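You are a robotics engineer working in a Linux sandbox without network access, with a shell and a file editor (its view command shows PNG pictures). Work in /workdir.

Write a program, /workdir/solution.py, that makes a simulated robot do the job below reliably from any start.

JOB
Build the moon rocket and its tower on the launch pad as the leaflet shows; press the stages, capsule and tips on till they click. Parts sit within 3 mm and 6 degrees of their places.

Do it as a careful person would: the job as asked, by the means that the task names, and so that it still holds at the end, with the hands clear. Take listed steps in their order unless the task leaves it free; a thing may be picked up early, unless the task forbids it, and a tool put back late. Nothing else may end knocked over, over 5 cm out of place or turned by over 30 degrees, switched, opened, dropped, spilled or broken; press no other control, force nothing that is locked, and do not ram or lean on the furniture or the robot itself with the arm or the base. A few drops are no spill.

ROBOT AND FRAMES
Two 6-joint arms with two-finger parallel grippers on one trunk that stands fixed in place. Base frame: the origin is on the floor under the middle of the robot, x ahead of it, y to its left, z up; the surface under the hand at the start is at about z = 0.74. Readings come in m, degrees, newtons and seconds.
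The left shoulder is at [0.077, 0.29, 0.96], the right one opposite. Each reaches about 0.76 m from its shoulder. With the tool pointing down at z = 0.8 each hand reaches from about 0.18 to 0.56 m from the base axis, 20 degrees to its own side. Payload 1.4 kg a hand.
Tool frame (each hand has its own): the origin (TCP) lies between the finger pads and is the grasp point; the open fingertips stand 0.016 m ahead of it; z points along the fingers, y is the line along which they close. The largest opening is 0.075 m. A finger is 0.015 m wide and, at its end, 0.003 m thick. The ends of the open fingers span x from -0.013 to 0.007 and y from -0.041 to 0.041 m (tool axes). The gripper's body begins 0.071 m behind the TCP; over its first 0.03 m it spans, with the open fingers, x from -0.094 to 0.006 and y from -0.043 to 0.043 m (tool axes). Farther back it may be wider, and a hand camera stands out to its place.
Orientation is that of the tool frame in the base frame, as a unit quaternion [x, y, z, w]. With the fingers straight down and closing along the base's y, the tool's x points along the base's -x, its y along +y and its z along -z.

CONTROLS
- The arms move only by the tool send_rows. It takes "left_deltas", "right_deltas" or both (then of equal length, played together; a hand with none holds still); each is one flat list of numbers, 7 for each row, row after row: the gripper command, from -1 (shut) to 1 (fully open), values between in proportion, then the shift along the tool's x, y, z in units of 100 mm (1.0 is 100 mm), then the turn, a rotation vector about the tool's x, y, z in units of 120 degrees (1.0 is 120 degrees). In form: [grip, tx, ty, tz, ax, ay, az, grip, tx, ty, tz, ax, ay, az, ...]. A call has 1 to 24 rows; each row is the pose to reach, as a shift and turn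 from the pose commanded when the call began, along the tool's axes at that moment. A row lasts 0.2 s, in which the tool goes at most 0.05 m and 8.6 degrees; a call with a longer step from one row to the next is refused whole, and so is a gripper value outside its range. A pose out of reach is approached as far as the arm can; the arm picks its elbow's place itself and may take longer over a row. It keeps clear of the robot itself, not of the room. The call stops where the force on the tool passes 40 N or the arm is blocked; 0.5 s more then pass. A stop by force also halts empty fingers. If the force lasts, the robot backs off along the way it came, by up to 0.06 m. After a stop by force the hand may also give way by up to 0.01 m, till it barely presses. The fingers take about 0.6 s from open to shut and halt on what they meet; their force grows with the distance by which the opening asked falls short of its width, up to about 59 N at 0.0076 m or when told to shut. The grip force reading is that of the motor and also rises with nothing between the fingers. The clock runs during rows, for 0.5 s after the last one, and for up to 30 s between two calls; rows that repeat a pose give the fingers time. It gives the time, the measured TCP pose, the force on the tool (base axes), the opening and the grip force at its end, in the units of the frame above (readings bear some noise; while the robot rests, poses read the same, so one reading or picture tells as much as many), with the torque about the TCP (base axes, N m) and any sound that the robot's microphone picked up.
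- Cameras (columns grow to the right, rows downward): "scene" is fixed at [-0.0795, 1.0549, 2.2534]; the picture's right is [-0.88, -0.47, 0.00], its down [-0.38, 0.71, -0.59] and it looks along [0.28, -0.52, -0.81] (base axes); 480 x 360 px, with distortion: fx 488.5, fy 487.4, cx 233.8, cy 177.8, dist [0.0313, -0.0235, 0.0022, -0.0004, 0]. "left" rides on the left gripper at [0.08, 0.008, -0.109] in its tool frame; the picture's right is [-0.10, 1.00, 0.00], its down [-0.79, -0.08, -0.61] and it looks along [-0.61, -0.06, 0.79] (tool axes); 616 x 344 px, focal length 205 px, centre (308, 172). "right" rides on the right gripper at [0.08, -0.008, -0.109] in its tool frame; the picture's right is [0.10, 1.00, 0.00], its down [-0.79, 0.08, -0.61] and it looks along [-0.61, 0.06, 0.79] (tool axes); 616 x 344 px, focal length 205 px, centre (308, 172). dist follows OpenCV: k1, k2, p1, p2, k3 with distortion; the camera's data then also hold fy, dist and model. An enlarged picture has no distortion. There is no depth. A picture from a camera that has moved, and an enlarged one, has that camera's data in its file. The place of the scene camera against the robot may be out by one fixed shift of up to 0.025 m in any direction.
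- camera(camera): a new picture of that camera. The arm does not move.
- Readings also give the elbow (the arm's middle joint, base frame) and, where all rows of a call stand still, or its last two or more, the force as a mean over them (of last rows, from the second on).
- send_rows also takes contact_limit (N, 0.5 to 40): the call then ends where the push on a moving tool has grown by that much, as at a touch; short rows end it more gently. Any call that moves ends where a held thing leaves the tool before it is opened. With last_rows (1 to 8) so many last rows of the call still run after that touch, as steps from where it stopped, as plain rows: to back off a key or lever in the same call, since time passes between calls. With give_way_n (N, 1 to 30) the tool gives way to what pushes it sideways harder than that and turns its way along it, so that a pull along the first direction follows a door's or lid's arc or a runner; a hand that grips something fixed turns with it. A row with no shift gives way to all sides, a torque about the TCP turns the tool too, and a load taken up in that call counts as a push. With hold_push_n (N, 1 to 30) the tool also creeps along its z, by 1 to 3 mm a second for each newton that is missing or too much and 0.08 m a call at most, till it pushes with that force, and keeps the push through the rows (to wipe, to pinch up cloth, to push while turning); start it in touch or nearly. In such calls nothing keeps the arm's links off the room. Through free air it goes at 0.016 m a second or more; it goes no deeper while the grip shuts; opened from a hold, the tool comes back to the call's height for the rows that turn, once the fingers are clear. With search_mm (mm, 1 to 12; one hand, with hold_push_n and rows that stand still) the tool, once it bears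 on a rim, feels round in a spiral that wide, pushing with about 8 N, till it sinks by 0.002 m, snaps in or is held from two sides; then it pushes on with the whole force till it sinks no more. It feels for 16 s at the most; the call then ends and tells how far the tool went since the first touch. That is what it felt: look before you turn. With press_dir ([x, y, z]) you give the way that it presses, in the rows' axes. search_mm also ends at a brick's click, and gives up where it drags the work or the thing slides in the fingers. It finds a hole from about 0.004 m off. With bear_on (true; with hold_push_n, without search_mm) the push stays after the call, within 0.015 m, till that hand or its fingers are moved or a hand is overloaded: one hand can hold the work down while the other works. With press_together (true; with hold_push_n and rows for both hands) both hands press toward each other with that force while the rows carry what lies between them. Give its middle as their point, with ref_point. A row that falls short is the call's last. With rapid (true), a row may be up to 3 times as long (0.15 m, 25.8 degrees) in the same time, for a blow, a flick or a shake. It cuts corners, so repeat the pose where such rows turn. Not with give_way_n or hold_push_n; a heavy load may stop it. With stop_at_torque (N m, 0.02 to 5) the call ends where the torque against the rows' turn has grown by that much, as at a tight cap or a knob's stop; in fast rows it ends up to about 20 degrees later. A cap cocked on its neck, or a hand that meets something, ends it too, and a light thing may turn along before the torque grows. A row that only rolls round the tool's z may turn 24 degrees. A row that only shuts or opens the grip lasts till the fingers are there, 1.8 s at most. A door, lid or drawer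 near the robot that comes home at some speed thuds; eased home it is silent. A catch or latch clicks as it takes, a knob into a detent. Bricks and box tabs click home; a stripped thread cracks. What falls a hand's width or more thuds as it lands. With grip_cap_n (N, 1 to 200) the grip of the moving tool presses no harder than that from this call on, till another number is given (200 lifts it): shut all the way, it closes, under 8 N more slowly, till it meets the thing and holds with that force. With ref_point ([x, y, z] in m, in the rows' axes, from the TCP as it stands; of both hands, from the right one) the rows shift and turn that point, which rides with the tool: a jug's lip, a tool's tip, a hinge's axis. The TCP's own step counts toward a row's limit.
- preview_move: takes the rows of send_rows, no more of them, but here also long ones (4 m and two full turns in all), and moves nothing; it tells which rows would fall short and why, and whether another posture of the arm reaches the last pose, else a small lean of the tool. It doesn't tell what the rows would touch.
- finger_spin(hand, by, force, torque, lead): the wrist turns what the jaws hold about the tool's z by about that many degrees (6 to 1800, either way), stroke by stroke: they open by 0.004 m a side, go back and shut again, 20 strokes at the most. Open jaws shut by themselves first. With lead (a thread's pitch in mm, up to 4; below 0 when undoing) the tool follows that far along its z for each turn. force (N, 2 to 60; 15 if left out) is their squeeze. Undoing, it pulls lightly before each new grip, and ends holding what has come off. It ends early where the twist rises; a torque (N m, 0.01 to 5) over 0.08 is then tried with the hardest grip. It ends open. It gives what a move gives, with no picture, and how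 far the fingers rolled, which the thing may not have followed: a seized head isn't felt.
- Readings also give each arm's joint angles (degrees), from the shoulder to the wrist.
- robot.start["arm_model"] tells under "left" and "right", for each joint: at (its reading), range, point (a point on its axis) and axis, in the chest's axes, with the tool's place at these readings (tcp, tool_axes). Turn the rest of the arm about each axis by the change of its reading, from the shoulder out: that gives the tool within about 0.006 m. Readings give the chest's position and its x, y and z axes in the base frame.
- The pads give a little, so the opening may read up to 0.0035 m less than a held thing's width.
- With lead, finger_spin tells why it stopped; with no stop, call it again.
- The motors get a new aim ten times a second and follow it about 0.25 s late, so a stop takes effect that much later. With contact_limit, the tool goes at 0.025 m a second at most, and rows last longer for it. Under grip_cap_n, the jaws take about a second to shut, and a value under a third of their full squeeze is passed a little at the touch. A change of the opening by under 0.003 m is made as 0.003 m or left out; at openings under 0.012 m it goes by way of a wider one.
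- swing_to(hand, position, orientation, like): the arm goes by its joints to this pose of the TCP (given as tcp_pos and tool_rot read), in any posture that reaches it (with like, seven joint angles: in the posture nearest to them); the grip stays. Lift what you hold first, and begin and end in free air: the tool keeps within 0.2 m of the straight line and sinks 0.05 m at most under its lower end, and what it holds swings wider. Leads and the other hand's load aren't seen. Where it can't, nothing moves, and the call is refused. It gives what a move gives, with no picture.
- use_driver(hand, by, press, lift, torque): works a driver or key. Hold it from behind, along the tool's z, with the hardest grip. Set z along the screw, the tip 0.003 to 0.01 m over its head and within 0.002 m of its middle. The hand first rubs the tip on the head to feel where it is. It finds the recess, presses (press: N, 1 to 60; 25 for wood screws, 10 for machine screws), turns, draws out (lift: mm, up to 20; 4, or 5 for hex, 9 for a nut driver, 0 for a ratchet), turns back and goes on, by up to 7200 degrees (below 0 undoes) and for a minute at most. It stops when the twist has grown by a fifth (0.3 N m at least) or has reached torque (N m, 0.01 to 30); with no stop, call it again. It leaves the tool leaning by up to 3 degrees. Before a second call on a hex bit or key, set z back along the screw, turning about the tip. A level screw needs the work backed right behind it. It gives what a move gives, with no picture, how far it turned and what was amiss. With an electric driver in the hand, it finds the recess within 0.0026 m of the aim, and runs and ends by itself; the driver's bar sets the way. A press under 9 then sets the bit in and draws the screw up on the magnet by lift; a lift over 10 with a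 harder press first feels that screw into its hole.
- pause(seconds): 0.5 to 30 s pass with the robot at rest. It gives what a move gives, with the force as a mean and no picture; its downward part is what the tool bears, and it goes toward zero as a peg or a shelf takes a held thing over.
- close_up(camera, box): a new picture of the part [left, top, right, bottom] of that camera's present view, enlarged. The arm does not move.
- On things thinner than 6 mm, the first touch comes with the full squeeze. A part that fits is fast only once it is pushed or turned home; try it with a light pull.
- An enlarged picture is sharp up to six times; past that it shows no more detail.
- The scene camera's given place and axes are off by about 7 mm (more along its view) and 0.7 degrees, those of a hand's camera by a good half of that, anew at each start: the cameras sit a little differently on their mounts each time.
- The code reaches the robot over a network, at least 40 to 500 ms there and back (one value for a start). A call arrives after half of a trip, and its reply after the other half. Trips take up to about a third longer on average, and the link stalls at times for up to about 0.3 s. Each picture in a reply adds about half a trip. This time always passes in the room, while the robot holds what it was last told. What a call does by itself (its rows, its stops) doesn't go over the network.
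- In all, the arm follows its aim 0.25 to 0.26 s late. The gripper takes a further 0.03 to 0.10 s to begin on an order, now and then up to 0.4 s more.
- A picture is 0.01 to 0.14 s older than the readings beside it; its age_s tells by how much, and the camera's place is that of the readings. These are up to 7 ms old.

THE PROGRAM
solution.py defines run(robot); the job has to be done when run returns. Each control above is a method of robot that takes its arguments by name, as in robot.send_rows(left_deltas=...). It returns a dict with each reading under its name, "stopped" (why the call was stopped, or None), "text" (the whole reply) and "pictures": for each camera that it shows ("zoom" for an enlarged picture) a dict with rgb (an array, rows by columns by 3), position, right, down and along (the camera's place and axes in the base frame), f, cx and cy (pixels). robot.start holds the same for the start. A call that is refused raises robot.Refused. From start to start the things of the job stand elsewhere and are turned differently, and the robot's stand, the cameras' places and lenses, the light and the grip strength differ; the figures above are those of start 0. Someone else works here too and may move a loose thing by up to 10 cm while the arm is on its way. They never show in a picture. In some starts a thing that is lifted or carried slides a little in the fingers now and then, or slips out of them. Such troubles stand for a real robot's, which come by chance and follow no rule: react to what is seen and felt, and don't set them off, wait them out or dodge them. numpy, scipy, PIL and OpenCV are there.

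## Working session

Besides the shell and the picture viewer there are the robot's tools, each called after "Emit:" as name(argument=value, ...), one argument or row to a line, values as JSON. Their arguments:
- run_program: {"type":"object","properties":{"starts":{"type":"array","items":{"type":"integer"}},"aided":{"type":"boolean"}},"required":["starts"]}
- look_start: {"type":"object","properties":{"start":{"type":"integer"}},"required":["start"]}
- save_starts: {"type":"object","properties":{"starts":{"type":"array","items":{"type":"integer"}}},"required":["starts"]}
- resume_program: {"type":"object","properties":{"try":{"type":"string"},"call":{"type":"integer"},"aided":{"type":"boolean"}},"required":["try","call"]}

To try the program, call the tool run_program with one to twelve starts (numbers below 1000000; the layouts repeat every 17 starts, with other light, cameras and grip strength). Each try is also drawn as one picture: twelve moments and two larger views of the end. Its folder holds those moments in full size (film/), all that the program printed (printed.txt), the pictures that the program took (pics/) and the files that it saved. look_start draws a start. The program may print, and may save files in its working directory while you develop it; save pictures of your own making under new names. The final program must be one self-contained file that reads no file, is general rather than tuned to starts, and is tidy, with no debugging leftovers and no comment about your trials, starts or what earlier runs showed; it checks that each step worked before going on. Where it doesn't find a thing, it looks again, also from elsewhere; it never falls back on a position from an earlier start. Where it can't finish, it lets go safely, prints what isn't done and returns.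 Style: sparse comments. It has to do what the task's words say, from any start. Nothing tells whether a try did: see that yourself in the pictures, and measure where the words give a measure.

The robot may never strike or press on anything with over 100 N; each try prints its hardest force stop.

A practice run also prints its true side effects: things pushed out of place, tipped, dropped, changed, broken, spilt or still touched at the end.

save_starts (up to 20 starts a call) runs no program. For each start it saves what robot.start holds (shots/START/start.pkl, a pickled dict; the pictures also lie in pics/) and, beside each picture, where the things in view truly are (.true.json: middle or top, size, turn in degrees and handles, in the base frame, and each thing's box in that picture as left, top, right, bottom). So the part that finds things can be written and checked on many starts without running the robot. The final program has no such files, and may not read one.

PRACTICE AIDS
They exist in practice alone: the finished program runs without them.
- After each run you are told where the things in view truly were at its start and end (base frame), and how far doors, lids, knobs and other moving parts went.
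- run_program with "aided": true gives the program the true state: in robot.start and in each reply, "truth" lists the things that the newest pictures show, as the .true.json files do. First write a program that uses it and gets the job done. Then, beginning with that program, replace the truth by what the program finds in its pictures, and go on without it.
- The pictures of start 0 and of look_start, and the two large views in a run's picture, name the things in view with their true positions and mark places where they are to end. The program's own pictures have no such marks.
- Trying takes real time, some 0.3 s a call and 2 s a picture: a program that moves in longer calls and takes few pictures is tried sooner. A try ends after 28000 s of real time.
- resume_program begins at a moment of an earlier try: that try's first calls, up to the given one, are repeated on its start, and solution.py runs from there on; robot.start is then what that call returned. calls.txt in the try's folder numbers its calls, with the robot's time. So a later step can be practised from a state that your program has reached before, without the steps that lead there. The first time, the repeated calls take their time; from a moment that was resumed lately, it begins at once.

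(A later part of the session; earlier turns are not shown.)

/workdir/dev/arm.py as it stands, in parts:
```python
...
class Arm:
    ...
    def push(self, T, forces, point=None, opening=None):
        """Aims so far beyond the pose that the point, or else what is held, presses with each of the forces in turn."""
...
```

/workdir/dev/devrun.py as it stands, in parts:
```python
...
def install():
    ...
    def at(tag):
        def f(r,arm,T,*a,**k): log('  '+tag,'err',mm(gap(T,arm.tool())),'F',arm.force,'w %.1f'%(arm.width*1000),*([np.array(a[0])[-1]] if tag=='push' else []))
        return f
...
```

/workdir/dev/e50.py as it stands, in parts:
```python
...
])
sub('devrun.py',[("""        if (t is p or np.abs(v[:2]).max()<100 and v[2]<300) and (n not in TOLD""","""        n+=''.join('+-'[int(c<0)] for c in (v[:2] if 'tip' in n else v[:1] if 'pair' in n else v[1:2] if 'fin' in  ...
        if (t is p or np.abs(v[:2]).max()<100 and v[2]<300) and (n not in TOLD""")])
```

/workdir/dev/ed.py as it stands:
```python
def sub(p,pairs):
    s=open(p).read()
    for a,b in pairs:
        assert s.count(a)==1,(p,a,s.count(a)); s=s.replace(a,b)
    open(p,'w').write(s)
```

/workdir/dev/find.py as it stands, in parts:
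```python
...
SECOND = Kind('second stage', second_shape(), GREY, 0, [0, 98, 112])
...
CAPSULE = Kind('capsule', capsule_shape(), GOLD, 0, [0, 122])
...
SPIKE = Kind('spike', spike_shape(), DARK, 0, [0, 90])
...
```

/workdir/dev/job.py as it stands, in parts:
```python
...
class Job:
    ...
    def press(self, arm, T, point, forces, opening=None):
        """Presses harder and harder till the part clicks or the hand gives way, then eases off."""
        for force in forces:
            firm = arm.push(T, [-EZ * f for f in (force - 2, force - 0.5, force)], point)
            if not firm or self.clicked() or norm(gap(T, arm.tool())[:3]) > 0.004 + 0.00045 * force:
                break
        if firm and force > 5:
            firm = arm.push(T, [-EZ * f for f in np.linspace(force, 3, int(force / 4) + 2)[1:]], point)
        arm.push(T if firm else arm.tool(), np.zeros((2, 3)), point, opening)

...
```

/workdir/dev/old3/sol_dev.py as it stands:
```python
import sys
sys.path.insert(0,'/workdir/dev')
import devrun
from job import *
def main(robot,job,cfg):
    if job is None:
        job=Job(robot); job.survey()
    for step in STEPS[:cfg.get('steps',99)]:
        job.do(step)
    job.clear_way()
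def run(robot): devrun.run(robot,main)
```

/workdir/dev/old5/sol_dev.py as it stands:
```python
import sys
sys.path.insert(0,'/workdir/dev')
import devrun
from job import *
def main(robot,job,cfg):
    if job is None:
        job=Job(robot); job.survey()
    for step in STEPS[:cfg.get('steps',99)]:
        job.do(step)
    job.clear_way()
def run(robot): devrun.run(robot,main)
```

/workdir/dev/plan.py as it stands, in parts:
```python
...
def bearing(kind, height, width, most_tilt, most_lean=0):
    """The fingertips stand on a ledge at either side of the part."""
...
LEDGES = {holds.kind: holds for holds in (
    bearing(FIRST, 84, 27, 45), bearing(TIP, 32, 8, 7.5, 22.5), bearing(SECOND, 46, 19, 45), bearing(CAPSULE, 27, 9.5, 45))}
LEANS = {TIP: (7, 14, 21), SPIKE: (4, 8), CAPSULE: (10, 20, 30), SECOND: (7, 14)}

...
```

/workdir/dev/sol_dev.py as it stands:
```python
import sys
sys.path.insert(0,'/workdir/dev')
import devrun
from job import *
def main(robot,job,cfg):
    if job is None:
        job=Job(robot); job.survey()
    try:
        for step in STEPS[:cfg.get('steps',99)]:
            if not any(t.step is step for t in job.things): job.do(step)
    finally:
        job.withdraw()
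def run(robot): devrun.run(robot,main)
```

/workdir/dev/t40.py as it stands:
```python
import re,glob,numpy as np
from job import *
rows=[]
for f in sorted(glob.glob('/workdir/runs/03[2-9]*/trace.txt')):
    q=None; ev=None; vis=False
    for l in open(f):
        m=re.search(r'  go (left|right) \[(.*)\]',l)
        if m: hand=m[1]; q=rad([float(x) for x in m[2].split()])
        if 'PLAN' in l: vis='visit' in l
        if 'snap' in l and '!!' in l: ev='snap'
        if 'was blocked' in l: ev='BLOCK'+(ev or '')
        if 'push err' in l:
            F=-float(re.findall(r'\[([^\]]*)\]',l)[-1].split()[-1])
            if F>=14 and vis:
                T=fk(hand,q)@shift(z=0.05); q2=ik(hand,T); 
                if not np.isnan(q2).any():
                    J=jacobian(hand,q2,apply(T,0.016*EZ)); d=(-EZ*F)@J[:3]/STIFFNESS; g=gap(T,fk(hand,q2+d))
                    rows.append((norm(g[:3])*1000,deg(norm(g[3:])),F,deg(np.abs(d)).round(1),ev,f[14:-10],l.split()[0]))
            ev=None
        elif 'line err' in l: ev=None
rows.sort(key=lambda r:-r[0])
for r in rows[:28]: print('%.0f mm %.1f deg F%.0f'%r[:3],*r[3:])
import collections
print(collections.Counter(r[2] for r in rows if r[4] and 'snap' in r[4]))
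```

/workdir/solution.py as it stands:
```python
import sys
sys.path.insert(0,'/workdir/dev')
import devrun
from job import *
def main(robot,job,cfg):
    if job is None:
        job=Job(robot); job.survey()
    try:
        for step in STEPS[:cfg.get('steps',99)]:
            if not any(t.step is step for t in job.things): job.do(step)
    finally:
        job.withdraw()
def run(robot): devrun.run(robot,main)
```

```bash
cd /workdir/dev; cat > e51.py <<'E'
from ed import sub
sub('plan.py',[("""bearing(SECOND, 46, 19, 45), bearing(CAPSULE, 27, 9.5, 45))}""","""bearing(SECOND, 46, 19, 45),
    bearing(CAPSULE, 27, 9.5, 45), bearing(SPIKE, 19.5, 10, 30, 15))}""")])
sub('job.py',[("""            firm = arm.push(T, [-EZ * f for f in (force - 2, force - 0.5, force)], point)
""","""            ramp = (force - 2.5, force - 1, force, force) if force < 22 else (force - 5, force - 1.5, force, force, force, force - 6, 15)
            firm = arm.push(T, np.outer(ramp, -EZ), point)
"""),
("""> 0.004 + 0.00045 * force:""","""> 0.005 + 0.0005 * ramp[-1]:"""),
("""[-EZ * f for f in np.linspace(force, 3, int(force / 4) + 2)[1:]], point)""","""np.outer(np.linspace(ramp[-1], 3, int(ramp[-1] / 4) + 2)[1:], -EZ), point)""")])
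sub('devrun.py',[("""[np.array(a[0])[-1]] if tag""","""[np.array(a[0])[np.argmin(np.array(a[0])[:,2])]] if tag""")])
E
python3 e51.py; echo '{}' > cfg.json; cat smoke.py | head -60 | cut -c1-170
```

```text
"""Offline smoke test: ideal kinematics, vision replaced by the prior, random failures."""
import os; os.environ['OMP_NUM_THREADS']=os.environ['OPENBLAS_NUM_THREADS']='1'
import sys,time,traceback
import job as J, arm as A
from job import *
from t25 import fake
rng=np.random.default_rng(int(sys.argv[2]) if len(sys.argv)>2 else 0); BAD=float(sys.argv[3]) if len(sys.argv)>3 else 0.01
class Robot:
    class Refused(Exception): pass
    def __init__(s): s.q={h:PARK[h].copy() for h in BASE}; s.T={h:fk(h,s.q[h]) for h in BASE}; s.w={h:OPEN for h in BASE}; s.thick=0.02; s.n=0; s.heard=None; s.start=s.re
    def reply(s,stopped=None):
        r={'stopped':stopped,'heard':s.heard}; s.heard=None; s.n+=1
        for h in BASE:
            q=deg(s.q[h]); k=SIDE[h]; T=fk(h,s.q[h])
            r.update({h+'_joint angles':[-k*q[0],q[1],0,q[2],q[3],90-k*q[4],-k*q[5]],h+'_tool_rot':Rot.from_matrix(T[:3,:3]).as_quat(),h+'_tcp_pos':T[:3,3],h+'_width':s.w
        return r
    def send_rows(s,**k):
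        h='left' if 'left_deltas' in k else 'right'; rows=np.reshape(k[h+'_deltas'],(-1,7)); assert np.isfinite(rows).all() and len(rows)<=24
        r=rows[-1]; s.T[h]=s.T[h]@twist(np.r_[r[1:4]*0.1,rad(r[4:]*120)])
        if rng.random()<BAD/5: s.T[h]=s.T[h]@turn(1,0.05)
        q=ik(h,s.T[h]); q=q-np.where(q>s.q[h],DRAG[1],DRAG[0])*np.minimum(1,np.abs(q-s.q[h])/0.02)
        if np.isfinite(q).all(): s.q[h]=q
        o=(r[0]+1)/2*OPEN; s.w[h]=o if o>0 else s.thick
        if rng.random()<BAD/10: s.thick=0
        if rng.random()<BAD/5: s.T[h]=fk(h,s.q[h]); return s.reply('blocked')
        return s.reply()
    def pause(s,**k): return s.reply()
    def camera(s,camera,**k):
        p=dict(rgb=np.zeros((344,616,3),np.uint8),f=205,cx=308,cy=172); s.n+=1; return {'pictures':{camera:p,'zoom':p}}
    close_up=camera
def fit(shape,T,*a,**k): return Fit(T,0.1 if rng.random()<BAD or fit.blind else 0.8,200,np.eye(6)*1e-6)
fit.blind=False
J.fit_pose=J.fit_round=fit; A.grid_pose=lambda *a:None
robot=Robot(); src=fake(int(sys.argv[1]))
def survey(job):
    job.room,job.things,job.pad=src.room,src.things,src.pad
    for a,b in zip(job.arms,src.arms): a.cal,a.eye=b.cal,b.eye
def search(job,*a):
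    for t in job.things:
        if t.lost:
            t.lost=False
            if t is not job.pad: t.T=shift(*job.planner(t).spots(1)[0])@t.kind.rests[-1 if t.kind is not SECOND else 1]
    return []
Job.survey,Job.search=survey,search
def wrap_(cls,name,f):
    g=getattr(cls,name)
    def h(*a,**k): f(*a,**k); return g(*a,**k)
    setattr(cls,name,h)
wrap_(Job,'pick',lambda job,t,m:setattr(robot,'thick',m.width-0.001))
wrap_(Job,'press',lambda job,arm,T,p,F,*a:setattr(robot,'heard','snap' if len(F)>1 and rng.random()<len(F)/9-BAD*10 else None))
wrap_(Job,'check_hold',lambda *a,**k:setattr(fit,'blind',rng.random()<3*BAD))
wrap_(Job,'advance',lambda *a:setattr(fit,'blind',False)); wrap_(Job,'let_go',lambda *a:setattr(fit,'blind',False))
do=Job.do
def loud(job,step):
    try: do(job,step)
    except Exception: traceback.print_exc(); raise
Job.do=loud
t0=time.time(); J.run(robot); print(robot.n,'calls %.0fs'%(time.time()-t0))
```

```bash
cd /workdir/dev; python3 smoke.py 10 3 0.01 2>&1 | tail -6 | cut -c1-200; diff ../solution.py sol_dev.py && echo same
```

```text
the yoke is not where it was; trying again
the second stage has shifted in the fingers; trying again
the capsule has not clicked; trying again
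the launch tower has shifted in the fingers; trying again
The rocket and its tower stand on the pad.
968 calls 88s
same
```

Emit:
run_program(
  starts=[61,69,36,54,45,68],
  aided=true,
)

```text
start 61: the program ran to its end; ended at 1588 s after 894 calls; force stops 0; side effects: none; picture: runs/041_start61/film.png
truly, at the start (base frame, m): launch pad middle [0.402, 0.106, 0.764], turned -13.0 degrees; tail unit middle [0.282, 0.392, 0.769], turned 9.0 degrees; tail fin middle [0.366, 0.358, 0.775], turned -90.0 degrees; short booster pair middle [0.56, 0.287, 0.816], turned 79.0 degrees; tail fin middle [0.365, 0.433, 0.775], turned -90.0 degrees; short booster pair middle [0.589, 0.403, 0.816], turned -89.0 degrees; booster yoke middle [0.425, -0.088, 0.755], turned -101.0 degrees; launch tower middle [0.559, -0.075, 0.833], turned -90.0 degrees; first stage middle [0.478, 0.481, 0.77], turned 93.0 degrees; red booster tip middle [0.305, -0.066, 0.759], turned 173.0 degrees; red booster tip middle [0.357, -0.279, 0.759], turned 141.0 degrees; red booster tip middle [0.55, -0.286, 0.759], turned -103.0 degrees; red booster tip middle [0.5, -0.118, 0.759], turned -64.0 degrees; second stage middle [0.592, 0.168, 0.768], turned -116.0 degrees; crew capsule middle [0.585, -0.197, 0.765], turned -5.0 degrees; nose spike middle [0.56, 0.017, 0.755], turned 134.0 degrees
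truly, at the end (base frame, m): launch pad middle [0.402, 0.106, 0.764], turned -13.0 degrees; tail fin middle [0.41, 0.142, 0.794], turned -12.0 degrees; short booster pair middle [0.437, 0.098, 0.834], turned -13.0 degrees; tail fin middle [0.394, 0.071, 0.794], turned 167.0 degrees; short booster pair middle [0.367, 0.114, 0.834], turned 167.0 degrees; booster yoke middle [0.402, 0.107, 0.895], turned -13.0 degrees; launch tower middle [0.489, 0.138, 0.851], turned -13.0 degrees; first stage middle [0.402, 0.107, 0.859], turned 13.0 degrees; red booster tip middle [0.363, 0.098, 0.91], turned -40.0 degrees; red booster tip middle [0.433, 0.081, 0.91], turned -138.0 degrees; red booster tip middle [0.441, 0.114, 0.91], turned -14.0 degrees; red booster tip middle [0.371, 0.131, 0.91], turned 83.0 degrees; second stage middle [0.402, 0.107, 0.93], turned 85.0 degrees; crew capsule middle [0.402, 0.107, 0.965], turned 24.0 degrees; nose spike middle [0.402, 0.107, 0.991], turned -64.0 degrees

start 69: the program ran to its end; ended at 1503 s after 865 calls; force stops 0; side effects: none; picture: runs/041_start69/film.png
truly, at the start (base frame, m): launch pad middle [0.422, 0.15, 0.764], turned -90.0 degrees; tail unit middle [0.308, 0.283, 0.772], turned -93.0 degrees; tail fin middle [0.322, 0.41, 0.775], turned -90.0 degrees; short booster pair middle [0.399, 0.34, 0.816], turned 21.0 degrees; tail fin middle [0.322, 0.485, 0.775], turned -90.0 degrees; short booster pair middle [0.494, 0.415, 0.816], turned -11.0 degrees; booster yoke middle [0.275, 0.059, 0.755], turned 142.0 degrees; launch tower middle [0.512, -0.025, 0.833], turned -90.0 degrees; first stage middle [0.404, 0.459, 0.77], turned -170.0 degrees; red booster tip middle [0.535,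 0.029, 0.759], turned -7.0 degrees; red booster tip middle [0.462, -0.108, 0.759], turned 141.0 degrees; red booster tip middle [0.528, 0.127, 0.759], turned -120.0 degrees; red booster tip middle [0.275, -0.105, 0.759], turned 153.0 degrees; second stage middle [0.511, -0.233, 0.768], turned -35.0 degrees; crew capsule middle [0.262, 0.166, 0.765], turned -108.0 degrees; nose spike middle [0.324, -0.085, 0.755], turned -27.0 degrees
truly, at the end (base frame, m): launch pad middle [0.422, 0.15, 0.764], turned -90.0 degrees; tail unit middle [0.422, 0.15, 0.79], turned -90.0 degrees; short booster pair middle [0.422, 0.114, 0.834], turned 90.0 degrees; tail fin middle [0.386, 0.15, 0.794], turned 91.0 degrees; short booster pair middle [0.422, 0.186, 0.834], turned -90.0 degrees; booster yoke middle [0.422, 0.15, 0.895], turned -90.0 degrees; launch tower middle [0.472, 0.072, 0.851], turned -90.0 degrees; first stage middle [0.422, 0.15, 0.859], turned 95.0 degrees; red booster tip middle [0.439, 0.186, 0.91], turned 147.0 degrees; red booster tip middle [0.405, 0.114, 0.91], turned -115.0 degrees; red booster tip middle [0.405, 0.186, 0.91], turned 81.0 degrees; red booster tip middle [0.439, 0.114, 0.91], turned -55.0 degrees; second stage middle [0.422, 0.15, 0.93], turned -108.0 degrees; crew capsule middle [0.422, 0.15, 0.965], turned -168.0 degrees; nose spike middle [0.422, 0.15, 0.991], turned -143.0 degrees
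/workdir/dev/devrun.py:77: RuntimeWarning: invalid value encountered in arccos
  tilt=lambda T:deg(np.arccos(-T[2,2]))*(1 if T[2,0]>0 else -1)

start 36: the program ran to its end; ended at 1220 s after 776 calls; force stops 0; side effects: none; picture: runs/041_start36/film.png
truly, at the start (base frame, m): launch pad middle [0.48, 0.104, 0.764], turned -90.0 degrees; tail unit middle [0.364, 0.014, 0.772], turned 73.0 degrees; tail fin middle [0.379, 0.363, 0.775], turned -90.0 degrees; short booster pair middle [0.317, 0.294, 0.816], turned -52.0 degrees; tail fin middle [0.379, 0.438, 0.775], turned -90.0 degrees; short booster pair middle [0.596, 0.469, 0.816], turned 175.0 degrees; booster yoke middle [0.347, -0.302, 0.754], turned -45.0 degrees; launch tower middle [0.57, -0.071, 0.833], turned -90.0 degrees; first stage middle [0.379, 0.494, 0.77], turned 56.0 degrees; red booster tip middle [0.279, -0.045, 0.751], turned 144.0 degrees; red booster tip middle [0.437, -0.028, 0.759], turned 114.0 degrees; red booster tip middle [0.457, -0.155, 0.759], turned -95.0 degrees; red booster tip middle [0.569, -0.169, 0.759], turned -38.0 degrees; second stage middle [0.601, 0.124, 0.768], turned 31.0 degrees; crew capsule middle [0.362, -0.184, 0.765], turned -149.0 degrees; nose spike middle [0.455, -0.074, 0.755], turned 2.0 degrees
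truly, at the end (base frame, m): launch pad middle [0.48, 0.104, 0.764], turned -90.0 degrees; tail unit middle [0.479, 0.103, 0.79], turned 90.0 degrees; tail fin middle [0.516, 0.103, 0.794], turned -90.0 degrees; short booster pair middle [0.479, 0.068, 0.834], turned -90.0 degrees; tail fin middle [0.443, 0.103, 0.794], turned 91.0 degrees; short booster pair middle [0.48, 0.139, 0.834], turned 90.0 degrees; booster yoke middle [0.479, 0.104, 0.895], turned 90.0 degrees; launch tower middle [0.53, 0.025, 0.851], turned -91.0 degrees; first stage middle [0.479, 0.103, 0.859], turned 111.0 degrees; red booster tip middle [0.462, 0.068, 0.91], turned -134.0 degrees; red booster tip middle [0.463, 0.139, 0.91], turned 100.0 degrees; red booster tip middle [0.497, 0.139, 0.91], turned 52.0 degrees; red booster tip middle [0.496, 0.068, 0.91], turned -111.0 degrees; second stage middle [0.479, 0.103, 0.93], turned 90.0 degrees; crew capsule middle [0.479, 0.103, 0.965], turned -119.0 degrees; nose spike middle [0.479, 0.103, 0.991], turned -145.0 degrees

start 54: the program ran to its end; ended at 1356 s after 811 calls; force stops 0; side effects: none; picture: runs/041_start54/film.png
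truly, at the start (base frame, m): launch pad middle [0.48, 0.071, 0.764], turned 171.0 degrees; tail unit middle [0.317, 0.29, 0.772], turned -132.0 degrees; tail fin middle [0.376, 0.36, 0.775], turned -90.0 degrees; short booster pair middle [0.542, 0.237, 0.816], turned 95.0 degrees; tail fin middle [0.376, 0.435, 0.775], turned -90.0 degrees; short booster pair middle [0.328, 0.493, 0.816], turned -160.0 degrees; booster yoke middle [0.294, 0.005, 0.753], turned -107.0 degrees; launch tower middle [0.565, -0.075, 0.833], turned -90.0 degrees; first stage middle [0.558, 0.478, 0.77], turned -41.0 degrees; red booster tip middle [0.391, -0.065, 0.759], turned -128.0 degrees; red booster tip middle [0.455, -0.099, 0.759], turned 142.0 degrees; red booster tip middle [0.414, -0.154, 0.759], turned -127.0 degrees; red booster tip middle [0.576, -0.289, 0.759], turned -8.0 degrees; second stage middle [0.292, 0.179, 0.763], turned 137.0 degrees; crew capsule middle [0.492, -0.282, 0.765], turned -164.0 degrees; nose spike middle [0.354, -0.084, 0.755], turned 145.0 degrees
truly, at the end (base frame, m): launch pad middle [0.48, 0.071, 0.764], turned 171.0 degrees; tail unit middle [0.481, 0.071, 0.79], turned -9.0 degrees; tail fin middle [0.475, 0.036, 0.794], turned 171.0 degrees; short booster pair middle [0.445, 0.077, 0.834], turned -9.0 degrees; tail fin middle [0.486, 0.107, 0.794], turned -10.0 degrees; short booster pair middle [0.516, 0.065, 0.834], turned -9.0 degrees; booster yoke middle [0.481, 0.072, 0.895], turned -9.0 degrees; launch tower middle [0.395, 0.034, 0.851], turned -9.0 degrees; first stage middle [0.481, 0.071, 0.859], turned 73.0 degrees; red booster tip middle [0.518, 0.082, 0.91], turned 149.0 degrees; red booster tip middle [0.513, 0.048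, 0.91], turned -29.0 degrees; red booster tip middle [0.448, 0.094, 0.91], turned 87.0 degrees; red booster tip middle [0.442, 0.06, 0.91], turned -166.0 degrees; second stage middle [0.481, 0.071, 0.93], turned -137.0 degrees; crew capsule middle [0.481, 0.071, 0.965], turned -56.0 degrees; nose spike middle [0.481, 0.071, 0.991], turned -176.0 degrees

start 45: the program ran to its end; ended at 1295 s after 853 calls; force stops 0; side effects: none; picture: runs/041_start45/film.png
truly, at the start (base frame, m): launch pad middle [0.488, 0.153, 0.764], turned -92.0 degrees; tail unit middle [0.336, 0.255, 0.772], turned -133.0 degrees; tail fin middle [0.372, 0.36, 0.775], turned -90.0 degrees; short booster pair middle [0.557, 0.307, 0.816], turned 22.0 degrees; tail fin middle [0.372, 0.435, 0.775], turned -90.0 degrees; short booster pair middle [0.416, 0.512, 0.808], turned 89.0 degrees; booster yoke middle [0.318, 0.04, 0.755], turned -149.0 degrees; launch tower middle [0.562, -0.075, 0.833], turned -90.0 degrees; first stage middle [0.505, 0.483, 0.77], turned -77.0 degrees; red booster tip middle [0.331, -0.087, 0.759], turned -137.0 degrees; red booster tip middle [0.355, -0.147, 0.759], turned 80.0 degrees; red booster tip middle [0.455, -0.282, 0.759], turned -12.0 degrees; red booster tip middle [0.573, -0.142, 0.759], turned 110.0 degrees; second stage middle [0.522, -0.212, 0.768], turned 139.0 degrees; crew capsule middle [0.439, -0.134, 0.765], turned 169.0 degrees; nose spike middle [0.512, -0.095, 0.755], turned 16.0 degrees
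truly, at the end (base frame, m): launch pad middle [0.488, 0.153, 0.764], turned -91.0 degrees; tail unit middle [0.488, 0.153, 0.79], turned -92.0 degrees; tail fin middle [0.524, 0.152, 0.794], turned -93.0 degrees; short booster pair middle [0.487, 0.117, 0.834], turned 89.0 degrees; tail fin middle [0.451, 0.153, 0.794], turned 91.0 degrees; short booster pair middle [0.489, 0.189, 0.834], turned 89.0 degrees; booster yoke middle [0.488, 0.153, 0.895], turned 89.0 degrees; launch tower middle [0.536, 0.074, 0.851], turned -92.0 degrees; first stage middle [0.488, 0.153, 0.859], turned -158.0 degrees; red booster tip middle [0.472, 0.189, 0.91], turned 113.0 degrees; red booster tip middle [0.47, 0.117, 0.91], turned -130.0 degrees; red booster tip middle [0.504, 0.117, 0.91], turned -82.0 degrees; red booster tip middle [0.506, 0.189, 0.91], turned 136.0 degrees; second stage middle [0.488, 0.153, 0.93], turned -146.0 degrees; crew capsule middle [0.488, 0.153, 0.965], turned 166.0 degrees; nose spike middle [0.488, 0.153, 0.991], turned -163.0 degrees

start 68: the program ran to its end; ended at 1453 s after 994 calls; force stops 0; side effects: none; picture: runs/041_start68/film.png
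truly, at the start (base frame, m): launch pad middle [0.565, 0.186, 0.764], turned 5.0 degrees; tail unit middle [0.343, 0.381, 0.772], turned -170.0 degrees; tail fin middle [0.406, 0.377, 0.775], turned -88.0 degrees; short booster pair middle [0.386, 0.156, 0.816], turned -35.0 degrees; tail fin middle [0.404, 0.452, 0.775], turned -87.0 degrees; short booster pair middle [0.598, 0.411, 0.816], turned -99.0 degrees; booster yoke middle [0.372, -0.157, 0.755], turned -66.0 degrees; launch tower middle [0.609, -0.052, 0.833], turned -88.0 degrees; first stage middle [0.36, 0.505, 0.77], turned -134.0 degrees; red booster tip middle [0.34, -0.307, 0.751], turned -85.0 degrees; red booster tip middle [0.642, -0.12, 0.759], turned -95.0 degrees; red booster tip middle [0.659, 0.011, 0.759], turned -23.0 degrees; red booster tip middle [0.457, -0.273, 0.759], turned 168.0 degrees; second stage middle [0.657, -0.186, 0.768], turned -68.0 degrees; crew capsule middle [0.52, -0.119, 0.765], turned 49.0 degrees; nose spike middle [0.521, -0.032, 0.755], turned -18.0 degrees
truly, at the end (base frame, m): launch pad middle [0.565, 0.186, 0.764], turned 5.0 degrees; tail unit middle [0.565, 0.186, 0.79], turned 5.0 degrees; tail fin middle [0.561, 0.223, 0.794], turned 6.0 degrees; short booster pair middle [0.601, 0.189, 0.834], turned 5.0 degrees; tail fin middle [0.568, 0.15, 0.794], turned -175.0 degrees; short booster pair middle [0.529, 0.183, 0.834], turned -175.0 degrees; booster yoke middle [0.564, 0.186, 0.895], turned 5.0 degrees; launch tower middle [0.638, 0.243, 0.851], turned 5.0 degrees; first stage middle [0.565, 0.186, 0.859], turned 83.0 degrees; red booster tip middle [0.599, 0.206, 0.91], turned 11.0 degrees; red booster tip middle [0.527, 0.2, 0.91], turned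 -161.0 degrees; red booster tip middle [0.53, 0.166, 0.91], turned -101.0 degrees; red booster tip middle [0.602, 0.173, 0.91], turned -1.0 degrees; second stage middle [0.565, 0.186, 0.93], turned -20.0 degrees; crew capsule middle [0.565, 0.186, 0.965], turned 42.0 degrees; nose spike middle [0.565, 0.186, 0.991], turned -4.0 degrees
the tail unit has slipped out of the fingers; trying again
the booster tip has not clicked; trying again
```

```bash
cd /workdir/dev; for s in 61 69 36 54 45 68; do echo "== $s"; grep -c DONE ../runs/041_start$s/trace.txt; grep 'SETBACK\|thud\|stopped\|END\|AIM\|DONE spike' ../runs/041_start$s/trace.txt | cut -c1-130; done; sed -i "s/if ' go ' in l: q=.*//" t40.py; grep -A1 "heard: snap" ../runs/041*/trace.txt | grep -c push; for s in 61 69 36 54 45 68; do awk '/PLAN/{k=$5 $6} /heard: snap/{f=1} f&&/push err/{printf "%s %s  ", k, $NF; f=0}' ../runs/041_start$s/trace.txt; echo; done
```

```text
== 61
15
 511    !! stopped in row 4 (left hand): the held thing left the tool; the commanded pose is now the measured one ['stopped in row
 837 DONE spike True
 894 END t1587 cpu130 mem519
== 69
15
 507    !! stopped in row 5 (left hand): the held thing left the tool; the commanded pose is now the measured one ['stopped in row
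 563 AIM off right [-0.2 -0.1 -0.5  0.2 -0.1  0.1]
 832 DONE spike True
 865 END t1503 cpu118 mem523
== 36
15
 607    !! stopped in row 4 (right hand): the arm was blocked; the commanded pose is now the measured one ['heard: snap', 'stopped
 743 DONE spike True
 776 END t1219 cpu107 mem529
== 54
15
 770 DONE spike True
 811 END t1356 cpu144 mem525
== 45
15
 658    !! stopped in row 4 (right hand): the arm was blocked; the commanded pose is now the measured one ['heard: snap', 'stopped
 815    !! stopped in row 4 (right hand): the arm was blocked; the commanded pose is now the measured one ['heard: snap', 'stopped
 821 DONE spike True
 853 END t1294 cpu129 mem524
== 68
15
  90    !! stopped in row 6 (left hand): the held thing left the tool; the commanded pose is now the measured one ['heard: thud', 
  90 SETBACK the tail unit has slipped out of the fingers
 630    !! stopped in row 4 (left hand): the arm was blocked (hand on something outside); the commanded pose is now the measured o
 634 SETBACK the booster tip has not clicked
 926 DONE spike True
 952 AIM off right [-0.  -0.   0.1 -0.1  0.3 -0.2]
 994 END t1453 cpu120 mem514
47
firststage -20.]  boostertip -14.]  boostertip -24.]  boostertip -24.]  boostertip -24.]  secondstage -27.]  capsule[404.2 -27.]  spike[572.3 -10.]  
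firststage -27.]  boostertip -20.]  boostertip -16.]  boostertip -4.]  boostertip -24.]  secondstage -20.]  capsule[420.2 -30.]  spike[408.6 -14.]  
firststage -14.]  boostertip -24.]  boostertip -10.]  boostertip -27.]  boostertip -14.]  secondstage -16.]  capsule[ -14.]  spike[495.1 -10.]  
firststage -24.]  boostertip -20.]  boostertip -5.]  boostertip -14.]  boostertip -20.]  secondstage -27.]  capsule[475.3 -27.]  spike[340.7 -10.]  
firststage -24.]  boostertip -30.]  boostertip -16.]  boostertip -20.]  boostertip -14.]  secondstage -16.]  capsule[485.8 -20.]  spike[506.2 -14.]  
firststage -27.]  boostertip -20.]  boostertip -24.]  boostertip -30.]  boostertip -16.]  secondstage -20.]  capsule[572.3 -30.]  spike[397. -14.]  
```

```bash
cd /workdir/dev; cat kin.py vis.py
```

```text
import numpy as np
from scipy.spatial.transform import Rotation as Rot

rad, deg = np.radians, np.degrees
norm = np.linalg.norm
EX, EY, EZ = np.eye(3)
MM = 0.001


def unit(v):
    v = np.asarray(v, float)
    return v / np.maximum(norm(v, axis=-1, keepdims=True), 1e-12)


def rotv(v):
    return Rot.from_rotvec(np.asarray(v, float)).as_matrix()


def logr(R):
    return Rot.from_matrix(R).as_rotvec()


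def turn(axis, angle):
    """Rotation (4x4) about the coordinate axis 0, 1 or 2; the angle may be an array."""
    angle = np.asarray(angle, float)
    T = np.zeros(angle.shape + (4, 4))
    i, j = (axis + 1) % 3, (axis + 2) % 3
    T[..., axis, axis] = T[..., 3, 3] = 1
    T[..., i, i] = T[..., j, j] = np.cos(angle)
    T[..., j, i] = np.sin(angle)
    T[..., i, j] = -np.sin(angle)
    return T


def pose(R=None, p=(0, 0, 0)):
    R, p = np.eye(3) if R is None else np.asarray(R), np.asarray(p, float)
    T = np.zeros(np.broadcast_shapes(R.shape[:-2], p.shape[:-1]) + (4, 4))
    T[..., :3, :3], T[..., :3, 3], T[..., 3, 3] = R, p, 1
    return T


def shift(x=0.0, y=0.0, z=0.0):
    return pose(None, np.stack(np.broadcast_arrays(x, y, z), -1))


def inv(T):
    Rt = np.swapaxes(T[..., :3, :3], -1, -2)
    return pose(Rt, -(Rt @ T[..., :3, 3:])[..., 0])


def apply(T, P):
    return np.asarray(P) @ np.swapaxes(T[..., :3, :3], -1, -2) + (T[..., None, :3, 3] if T.ndim > 2 else T[:3, 3])


def twist(v):
    return pose(rotv(v[3:]), v[:3])


def gap(A, B):
    """Shift and rotation vector, in world axes, that take the pose A to B."""
    return np.r_[B[:3, 3] - A[:3, 3], logr(B[:3, :3] @ A[:3, :3].T)]


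def moved(T, v):
    return pose(rotv(v[3:]) @ T[:3, :3], T[:3, 3] + v[:3])


def frame_z(z, x_hint, p):
    z = unit(z)
    y = unit(np.cross(z, x_hint))
    return pose(np.stack([np.cross(y, z), y, z + 0 * y], -1), p)


def wrap(a, period=2 * np.pi):
    return (a + period / 2) % period - period / 2


UPPER, FORE, FORE_OFF, WRIST, TOOL, TOOL_OFF = 0.264, 0.245, 0.06, 0.0737, 0.1666, 0.044
BASE = {'left': np.array([0.06, 0.3, 0.96]), 'right': np.array([0.06, -0.3, 0.96])}
SIDE = {'left': 1, 'right': -1}
Q_MIN, Q_MAX = rad([-148, -88, 16, -88, -88, -118]), rad([148, 118, 175, 88, 88, 118])
AXES = (2, 1, 1, 1, 0, 2)
LINKS = [shift(0.02), shift(z=UPPER), shift(-FORE_OFF, 0, FORE), shift(z=WRIST), shift(z=TOOL), shift(TOOL_OFF)]


def frames(hand, q):
    """Frames of the six joints (yaw, shoulder, elbow, pitch, side, roll) and of the TCP."""
    T, out = pose(None, BASE[hand]), []
    for j in range(6):
        T = T @ turn(AXES[j], q[..., j])
        out.append(T)
        T = T @ LINKS[j]
    return out + [T]


def fk(hand, q):
    return frames(hand, q)[-1]


def jacobian(hand, q, point=None):
    F = frames(hand, q)
    point = F[6][:3, 3] if point is None else point
    axes = np.array([F[j][:3, AXES[j]] for j in range(6)])
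    return np.vstack([np.cross(axes, point - np.array([f[:3, 3] for f in F[:6]])).T, axes.T])


def ik(hand, T):
    """Joint angles, elbow up; NaN where the pose is out of reach."""
    z = T[..., :3, 2]
    w = T[..., :3, 3] - TOOL_OFF * T[..., :3, 0] - TOOL * z - BASE[hand]
    yaw = np.arctan2(w[..., 1], w[..., 0])
    ahead = z[..., 0] * np.cos(yaw) + z[..., 1] * np.sin(yaw)
    side = np.arcsin(np.clip(z[..., 0] * np.sin(yaw) - z[..., 1] * np.cos(yaw), -1, 1))
    pitch = wrap(np.arctan2(ahead, z[..., 2]) - 2.2) + 2.2
    r = np.hypot(w[..., 0], w[..., 1]) - 0.02 - WRIST * np.sin(pitch)
    h = w[..., 2] - WRIST * np.cos(pitch)
    fore = np.hypot(FORE, FORE_OFF)
    c = (r * r + h * h - UPPER ** 2 - fore ** 2) / (2 * UPPER * fore)
    bend = np.where(np.abs(c) <= 1, np.arccos(np.clip(c, -1, 1)), np.nan)
    shoulder = np.arctan2(r, h) - np.arctan2(fore * np.sin(bend), UPPER + fore * c)
    elbow = bend + np.arctan2(FORE_OFF, FORE)
    M = inv(turn(2, yaw) @ turn(1, pitch) @ turn(0, side)) @ T
    return np.stack([yaw, shoulder, elbow, pitch - shoulder - elbow, side, np.arctan2(M[..., 1, 0], M[..., 0, 0])], -1)


def joint_room(q):
    return np.nan_to_num(np.minimum(q - Q_MIN, Q_MAX - q), nan=-1).min(-1)


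def read_joints(reply, hand):
    """Joint angles from the joint readings and the finer TCP reading together."""
    s, a = SIDE[hand], reply[hand + '_joint angles']
    q = rad([-s * a[0], a[1], a[3], a[4], s * (90 - a[5]), -s * a[6]])
    T = pose(Rot.from_quat(reply[hand + '_tool_rot']).as_matrix(), reply[hand + '_tcp_pos'])
    weight = np.repeat([10.0, 0.5], 3)
    A = np.vstack([jacobian(hand, q) * weight[:, None], np.eye(6)])
    return q + np.linalg.lstsq(A, np.r_[gap(fk(hand, q), T) * weight, np.zeros(6)], rcond=None)[0]


LINK_MASS = np.array([0, 1.47, 0.98, 0.47, 0.4, 0.8])
PLAY = rad([0.19, 0.04, 0.04, 0.08, 0.06, 0.03])
MOUNT = {'left': twist([0.0796, 0.0087, -0.1102, -0.4963, -0.5476, 1.602]),
         'right': twist([0.0802, -0.0074, -0.1096, -0.5335, -0.4836, 1.4146])}


def leeway(hand, q):
    """How far the posture is from the ends of the joints and from the trunk, as an angle."""
    F = frames(hand, q)
    lens = (F[6] @ MOUNT[hand])[..., :3, 3]
    ahead = np.min([F[4][..., 0, 3], F[5][..., 0, 3], lens[..., 0] + np.maximum(0, lens[..., 2] - 0.88)], 0) - 0.18
    return np.fmin(joint_room(q), np.minimum(4 * ahead, rad(142) - q[..., 2]))


def weight_torque(hand, q):
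    F = frames(hand, q)
    P = np.stack([f[..., :3, 3] for f in F[:6]], -2)
    axes = np.stack([f[..., :3, k] for f, k in zip(F, AXES)], -2)
    centres = (P + np.roll(P, -1, -2)) / 2
    centres[..., 4, :] = P[..., 4, :] + 0.02 * F[5][..., :3, 2]
    centres[..., 5, :] = P[..., 4, :] + 0.07 * F[5][..., :3, 2] + 0.01 * F[5][..., :3, 0]
    beyond = np.triu(np.ones((6, 6))) * LINK_MASS
    lever = beyond @ centres - beyond.sum(1)[:, None] * P
    return 9.81 * (lever[..., 0] * axes[..., 1] - lever[..., 1] * axes[..., 0])


class Calibration:
    """Where an arm's camera truly is, given the readings; fitted to camera poses seen on the mat's grid.

    The unknowns: shift and turn of the arm's base, joint offsets, camera mount, sag under weight, play."""
    MEAN = np.r_[0, 0, -0.003, 0, rad(-0.8), 0, np.zeros(12), rad([0, 0.045, 0.05, 0.33, 0.75, 0.5]), -0.85 * PLAY]
    SPREAD = np.r_[0.02, 0.006, 0.004, rad([0.3, 0.6, 2.5]), rad([0.01, 0.5, 0.5, 2.2, 1.8, 1.8]), [0.004] * 3,
                   rad([0.5, 0.7, 0.7]), rad([0.001, 0.01, 0.03, 0.08, 0.15, 0.4]), rad([0.05, 0.02, 0.02, 0.02, 0.03, 0.02])]
    NOISE = np.r_[0.0004, 0.0005, 0.0004, rad([0.07, 0.07, 0.09])]

    def __init__(self, hand):
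        self.hand, self.seen = hand, []
        self.mean, self.p, self.cov = self.MEAN.copy(), self.MEAN.copy(), np.diag(self.SPREAD ** 2)

    def base(self):
        return shift(*BASE[self.hand]) @ twist(self.p[:6]) @ shift(*-BASE[self.hand])

    def mount(self):
        return MOUNT[self.hand] @ twist(self.p[12:18])

    def bend(self, q, play=0):
        return self.p[6:12] + self.p[18:24] * weight_torque(self.hand, q) + self.p[24:30] * play

    def camera(self, q, play=0):
        return self.base() @ fk(self.hand, q + self.bend(q, play)) @ self.mount()

    def slopes(self, q, play, C):
        J = jacobian(self.hand, q, C[:3, 3])
        base = np.eye(6)
        base[:3, 3:] = np.cross(np.eye(3), C[:3, 3] - BASE[self.hand]).T
        return np.hstack([base, J, np.kron(np.eye(2), C[:3, :3]), J * weight_torque(self.hand, q), J * play])

    def fit(self, first=False):
        for with_y in (0, 0, 1, 1) if first else (1, 1):
            H = np.diag(self.SPREAD ** -2.0)
            g = H @ (self.mean - self.p)
            rows = []
            for q, play, seen, x_period, cov in self.seen:
                C = self.camera(q, play)
                rows.append((gap(C, seen), self.slopes(q, play, C), x_period, cov))
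            centre = np.angle(sum(np.exp(2j * np.pi * row[0][1] / 0.01) for row in rows)) / (2 * np.pi) * 0.01
            for e, J, x_period, cov in rows:
                e[0], e[1] = wrap(e[0], x_period), wrap(e[1] - centre, 0.01) + centre
                W = np.linalg.inv(cov + np.diag(self.NOISE ** 2 + np.eye(6)[1] * (1 - with_y)))
                if len(rows) > 7:
                    W /= np.sqrt(1 + e @ W @ e / 30)
                H += J.T @ W @ J
                g += J.T @ W @ e
            self.cov = np.linalg.inv(H)
            self.p = self.p + self.cov @ g
import copy
import cv2
from kin import *

MAT_Z, TABLE_Z = 0.748, 0.74


class View:
    """A picture with its pinhole, the camera's pose T and the bodies near the lens that hide things."""

    def __init__(self, picture, T, cast):
        self.rgb, self.T, self.cast = np.ascontiguousarray(picture['rgb']), T, cast
        self.f, self.c = float(picture['f']), np.array([picture['cx'], picture['cy']], float) - 0.5
        self.h, self.w = self.rgb.shape[:2]
        self.near, self.cache = [], {}

    def blurred(self, step):
        level = int(round(np.log2(step) * 1.5))
        if level not in self.cache:
            self.cache[level] = cv2.GaussianBlur(self.rgb.astype(np.float32), (0, 0), 0.7 * 2 ** (level / 1.5))
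        return self.cache[level]

    def posed(self, T):
        """The same picture, with the camera's pose given anew."""
        view = copy.copy(self)
        view.T, view.near = T, [(shape, T @ inv(self.T) @ Tn, slack) for shape, Tn, slack in self.near]
        return view

    def pix(self, Pc):
        return Pc[..., :2] / np.maximum(Pc[..., 2:], 1e-3) * self.f + self.c

    def project(self, P):
        return self.pix((np.asarray(P) - self.T[:3, 3]) @ self.T[:3, :3])

    def sample(self, image, P):
        """What an image of this view's size holds where the points fall; 0 outside."""
        Pc = (np.asarray(P) - self.T[:3, 3]) @ self.T[:3, :3]
        u, v = np.moveaxis(np.rint(self.pix(Pc)).astype(int), -1, 0)
        inside = (u >= 0) & (u < self.w) & (v >= 0) & (v < self.h) & (Pc[..., 2] > 0)
        return image[v * inside, u * inside] * inside

    def paint(self, image, shape, T, value, rim=3):
        """Fills the shape's silhouette."""
        for _, points in shape.solids:
            P = apply(inv(self.T) @ T, points)
            front, back = P[P[:, 2] > 0.005], P[P[:, 2] <= 0.005]
            if len(front):
                cut = front[:, None] + (back - front[:, None]) * ((0.005 - front[:, None, 2:]) / (back[:, 2:] - front[:, None, 2:]))
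                hull = cv2.convexHull(self.pix(np.vstack([front, cut.reshape(-1, 3)])).clip(-3e4, 3e4).round().astype(np.int32))
                cv2.fillConvexPoly(image, hull, value)
                if rim:
                    cv2.polylines(image, [hull], True, value, 2 * rim)
        return image

    def rays(self, uv):
        uv = np.asarray(uv, float)
        return np.concatenate([(uv - self.c) / self.f, np.ones(uv.shape[:-1] + (1,))], -1)

    def on_plane(self, uv, z):
        d = self.rays(uv) @ self.T[:3, :3].T
        return self.T[:3, 3] + d * ((z - self.T[2, 3]) / np.minimum(d[..., 2:], -1e-3))


def green_mask(rgb):
    f = cv2.GaussianBlur(rgb, (0, 0), 1.5).astype(np.float32) + 4
    r, g, b = f[..., 0], f[..., 1], f[..., 2]
    return (g > 1.1 * r) & (g > 0.98 * b) & (g > 25)


def chroma(rgb):
    """Logarithms of red and of blue over green."""
    f = np.log(cv2.GaussianBlur(rgb.astype(np.float32), (0, 0), 1.2) + 4)
    return f[..., ::2] - f[..., 1:2]


def ridge_points(view):
    """Rays through the thin bright lines on the mat, the planes that hold those lines, and their strength."""
    g = cv2.GaussianBlur(np.log(view.rgb.astype(np.float32) @ np.float32([0.45, 0.35, 0.2]) + 30), (0, 0), 1.1)
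    gy, gx = np.gradient(g)
    gxx, gyy, gxy = (cv2.Sobel(g, cv2.CV_32F, *order, ksize=3) / 4 for order in ((2, 0), (0, 2), (1, 1)))
    half = np.hypot((gxx - gyy) / 2, gxy)
    low = (gxx + gyy) / 2 - half
    angle = 0.5 * np.arctan2(-2 * gxy, gyy - gxx)
    nx, ny = np.cos(angle), np.sin(angle)
    t = -(gx * nx + gy * ny) / np.minimum(low, -1e-6)
    mask = cv2.erode(green_mask(view.rgb).astype(np.uint8), np.ones((5, 5), np.uint8), borderValue=0) > 0
    ok = mask & (low < -0.003) & (np.abs(t) < 0.55) & (np.abs(low + 2 * half) < -0.6 * low)
    v, u = np.nonzero(ok)
    ray = view.rays(np.c_[u + (t * nx)[ok], v + (t * ny)[ok]])
    return ray, unit(np.cross(ray, np.c_[-ny[ok], nx[ok], 0 * u])), -low[ok], np.full(len(u), view.f)


def grid_pose(views, T0):
    """The camera's pose from the mat's grid: a line at every cm, a heavy one at every 5 cm of x. Also x's period and the doubt."""
    ray, normal, power, f = (np.concatenate(x) for x in zip(*map(ridge_points, views)))
    steep = -unit(ray @ T0[:3, :3].T)[:, 2]
    keep = np.nonzero((steep > 0.2) & (0.01 * f * steep ** 2 * norm(ray, axis=1) > 4 * (T0[2, 3] - MAT_Z)))[0]
    if len(keep) < 600:
        return None
    luck = np.minimum(power[keep], np.percentile(power[keep], 60)) * np.random.default_rng(0).random(len(keep))
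    keep = keep[np.argsort(-luck)[:9000]]
    ray, normal, power, f = ray[keep], normal[keep], power[keep], f[keep]
    weight = np.minimum(power / np.median(power), 3)
    for trust in (0.03, 0.003, 0.0003):
        R = T0[:3, :3]
        for scale in (0.15, 0.12, 0.1, 0.08, 0.06, 0.05, 0.04, 0.04):
            n = normal @ R.T
            axis = (np.abs(n[:, 0]) < np.abs(n[:, 1])).astype(int)
            along = np.eye(3)[1 - axis]
            e, J = (n * along).sum(1), np.cross(n, along)
            w = weight / (1 + (e / scale) ** 2) ** 2
            w /= w.sum()
            R = rotv(np.linalg.solve((J.T * w) @ J + trust * np.eye(3), trust * logr(T0[:3, :3] @ R.T) - J.T @ (w * e))) @ R
        ok = np.abs(e) < 0.15
        if min((axis[ok] == 0).sum(), (axis[ok] == 1).sum()) > 150:
            found = lay_grid(pose(R, T0[:3, 3]), ray[ok], axis[ok], weight[ok], f[ok], power[ok])
            if found and norm(gap(T0, found[0])[3:]) < rad(10):
                return found
    return None


def lay_grid(T0, ray, axis, weight, f, power):
    R, p, each = T0[:3, :3], T0[:3, 3], np.arange(len(ray))
    d = ray @ R.T
    flat, height = d[:, :2] / np.maximum(-d[:, 2:], 0.05), p[2] - MAT_Z
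    sample = flat[::max(1, len(flat) // 150)]
    near = np.exp(-((flat - sample[:, None]) ** 2).sum(2) * (height / 0.06) ** 2) * weight / (1 + (flat ** 2).sum(1))
    centre = sample[np.argmax(np.minimum(near @ (axis == 0), near @ (axis == 1)))]
    far = norm(flat - centre, axis=1) * height
    close = far < 0.11
    heights = np.maximum(height + np.arange(-0.035, 0.035, 0.001), 0.02)
    wave = np.exp(2j * np.pi * heights[:, None] * (flat - centre)[each, axis][close] / 0.01 - (far[close] / 0.055) ** 2) * weight[close]
    sums = np.stack([wave[:, axis[close] == k].sum(1) for k in (0, 1)], 1)
    best = np.argmax(np.abs(sums).sum(1))
    p = np.r_[p[:2] + wrap(-np.angle(sums[best]) / (2 * np.pi) * 0.01 - p[:2] - centre * heights[best], 0.01), MAT_Z + heights[best]]
    for reach in (0.05, 0.05, 0.06, 0.08, 0.1, 0.13, 0.17, 0.22, 0.3, 1, 1, 1):
        d = ray @ R.T
        d[:, 2] = np.minimum(d[:, 2], -0.05)
        s = (MAT_Z - p[2]) / d[:, 2]
        x = (p + d * s[:, None])[each, axis]
        e = wrap(x, 0.01)
        g = np.eye(3)[axis] - EZ * (d[each, axis] / d[:, 2])[:, None]
        J = np.c_[g, np.cross(d * s[:, None], g)]
        pixel = norm(g, axis=1) * np.maximum(s, 0.01) / f
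        sigma = np.minimum(0.0015, pixel * 0.7 + (0.0006 if reach < 1 else 0.00005))
        w = weight * (far < reach) / (1 + (e / sigma) ** 2) ** 2 / pixel ** 2
        H = (J.T * w) @ J + np.diag([1e2] * 3 + [1e3] * 3)
        step = -np.linalg.solve(H, J.T @ (w * e))
        p, R = p + step[:3], rotv(step[3:]) @ R
    hit = np.abs(e) < np.minimum(0.001, pixel + 0.0001)
    if np.average(hit, weights=weight) < 0.7 or np.diag(np.linalg.inv(H))[3:].max() > rad(0.1) ** 2:
        return None
    mass = np.bincount(np.round(x / 0.01).astype(int) % 5, power * hit * (axis == 0), 5)
    p[0] -= 0.01 * np.argmax(mass)
    return pose(R, p), 0.05 if mass.max() > 2 * np.sort(mass)[-2] else 0.01, 30 * np.linalg.inv(H)
```

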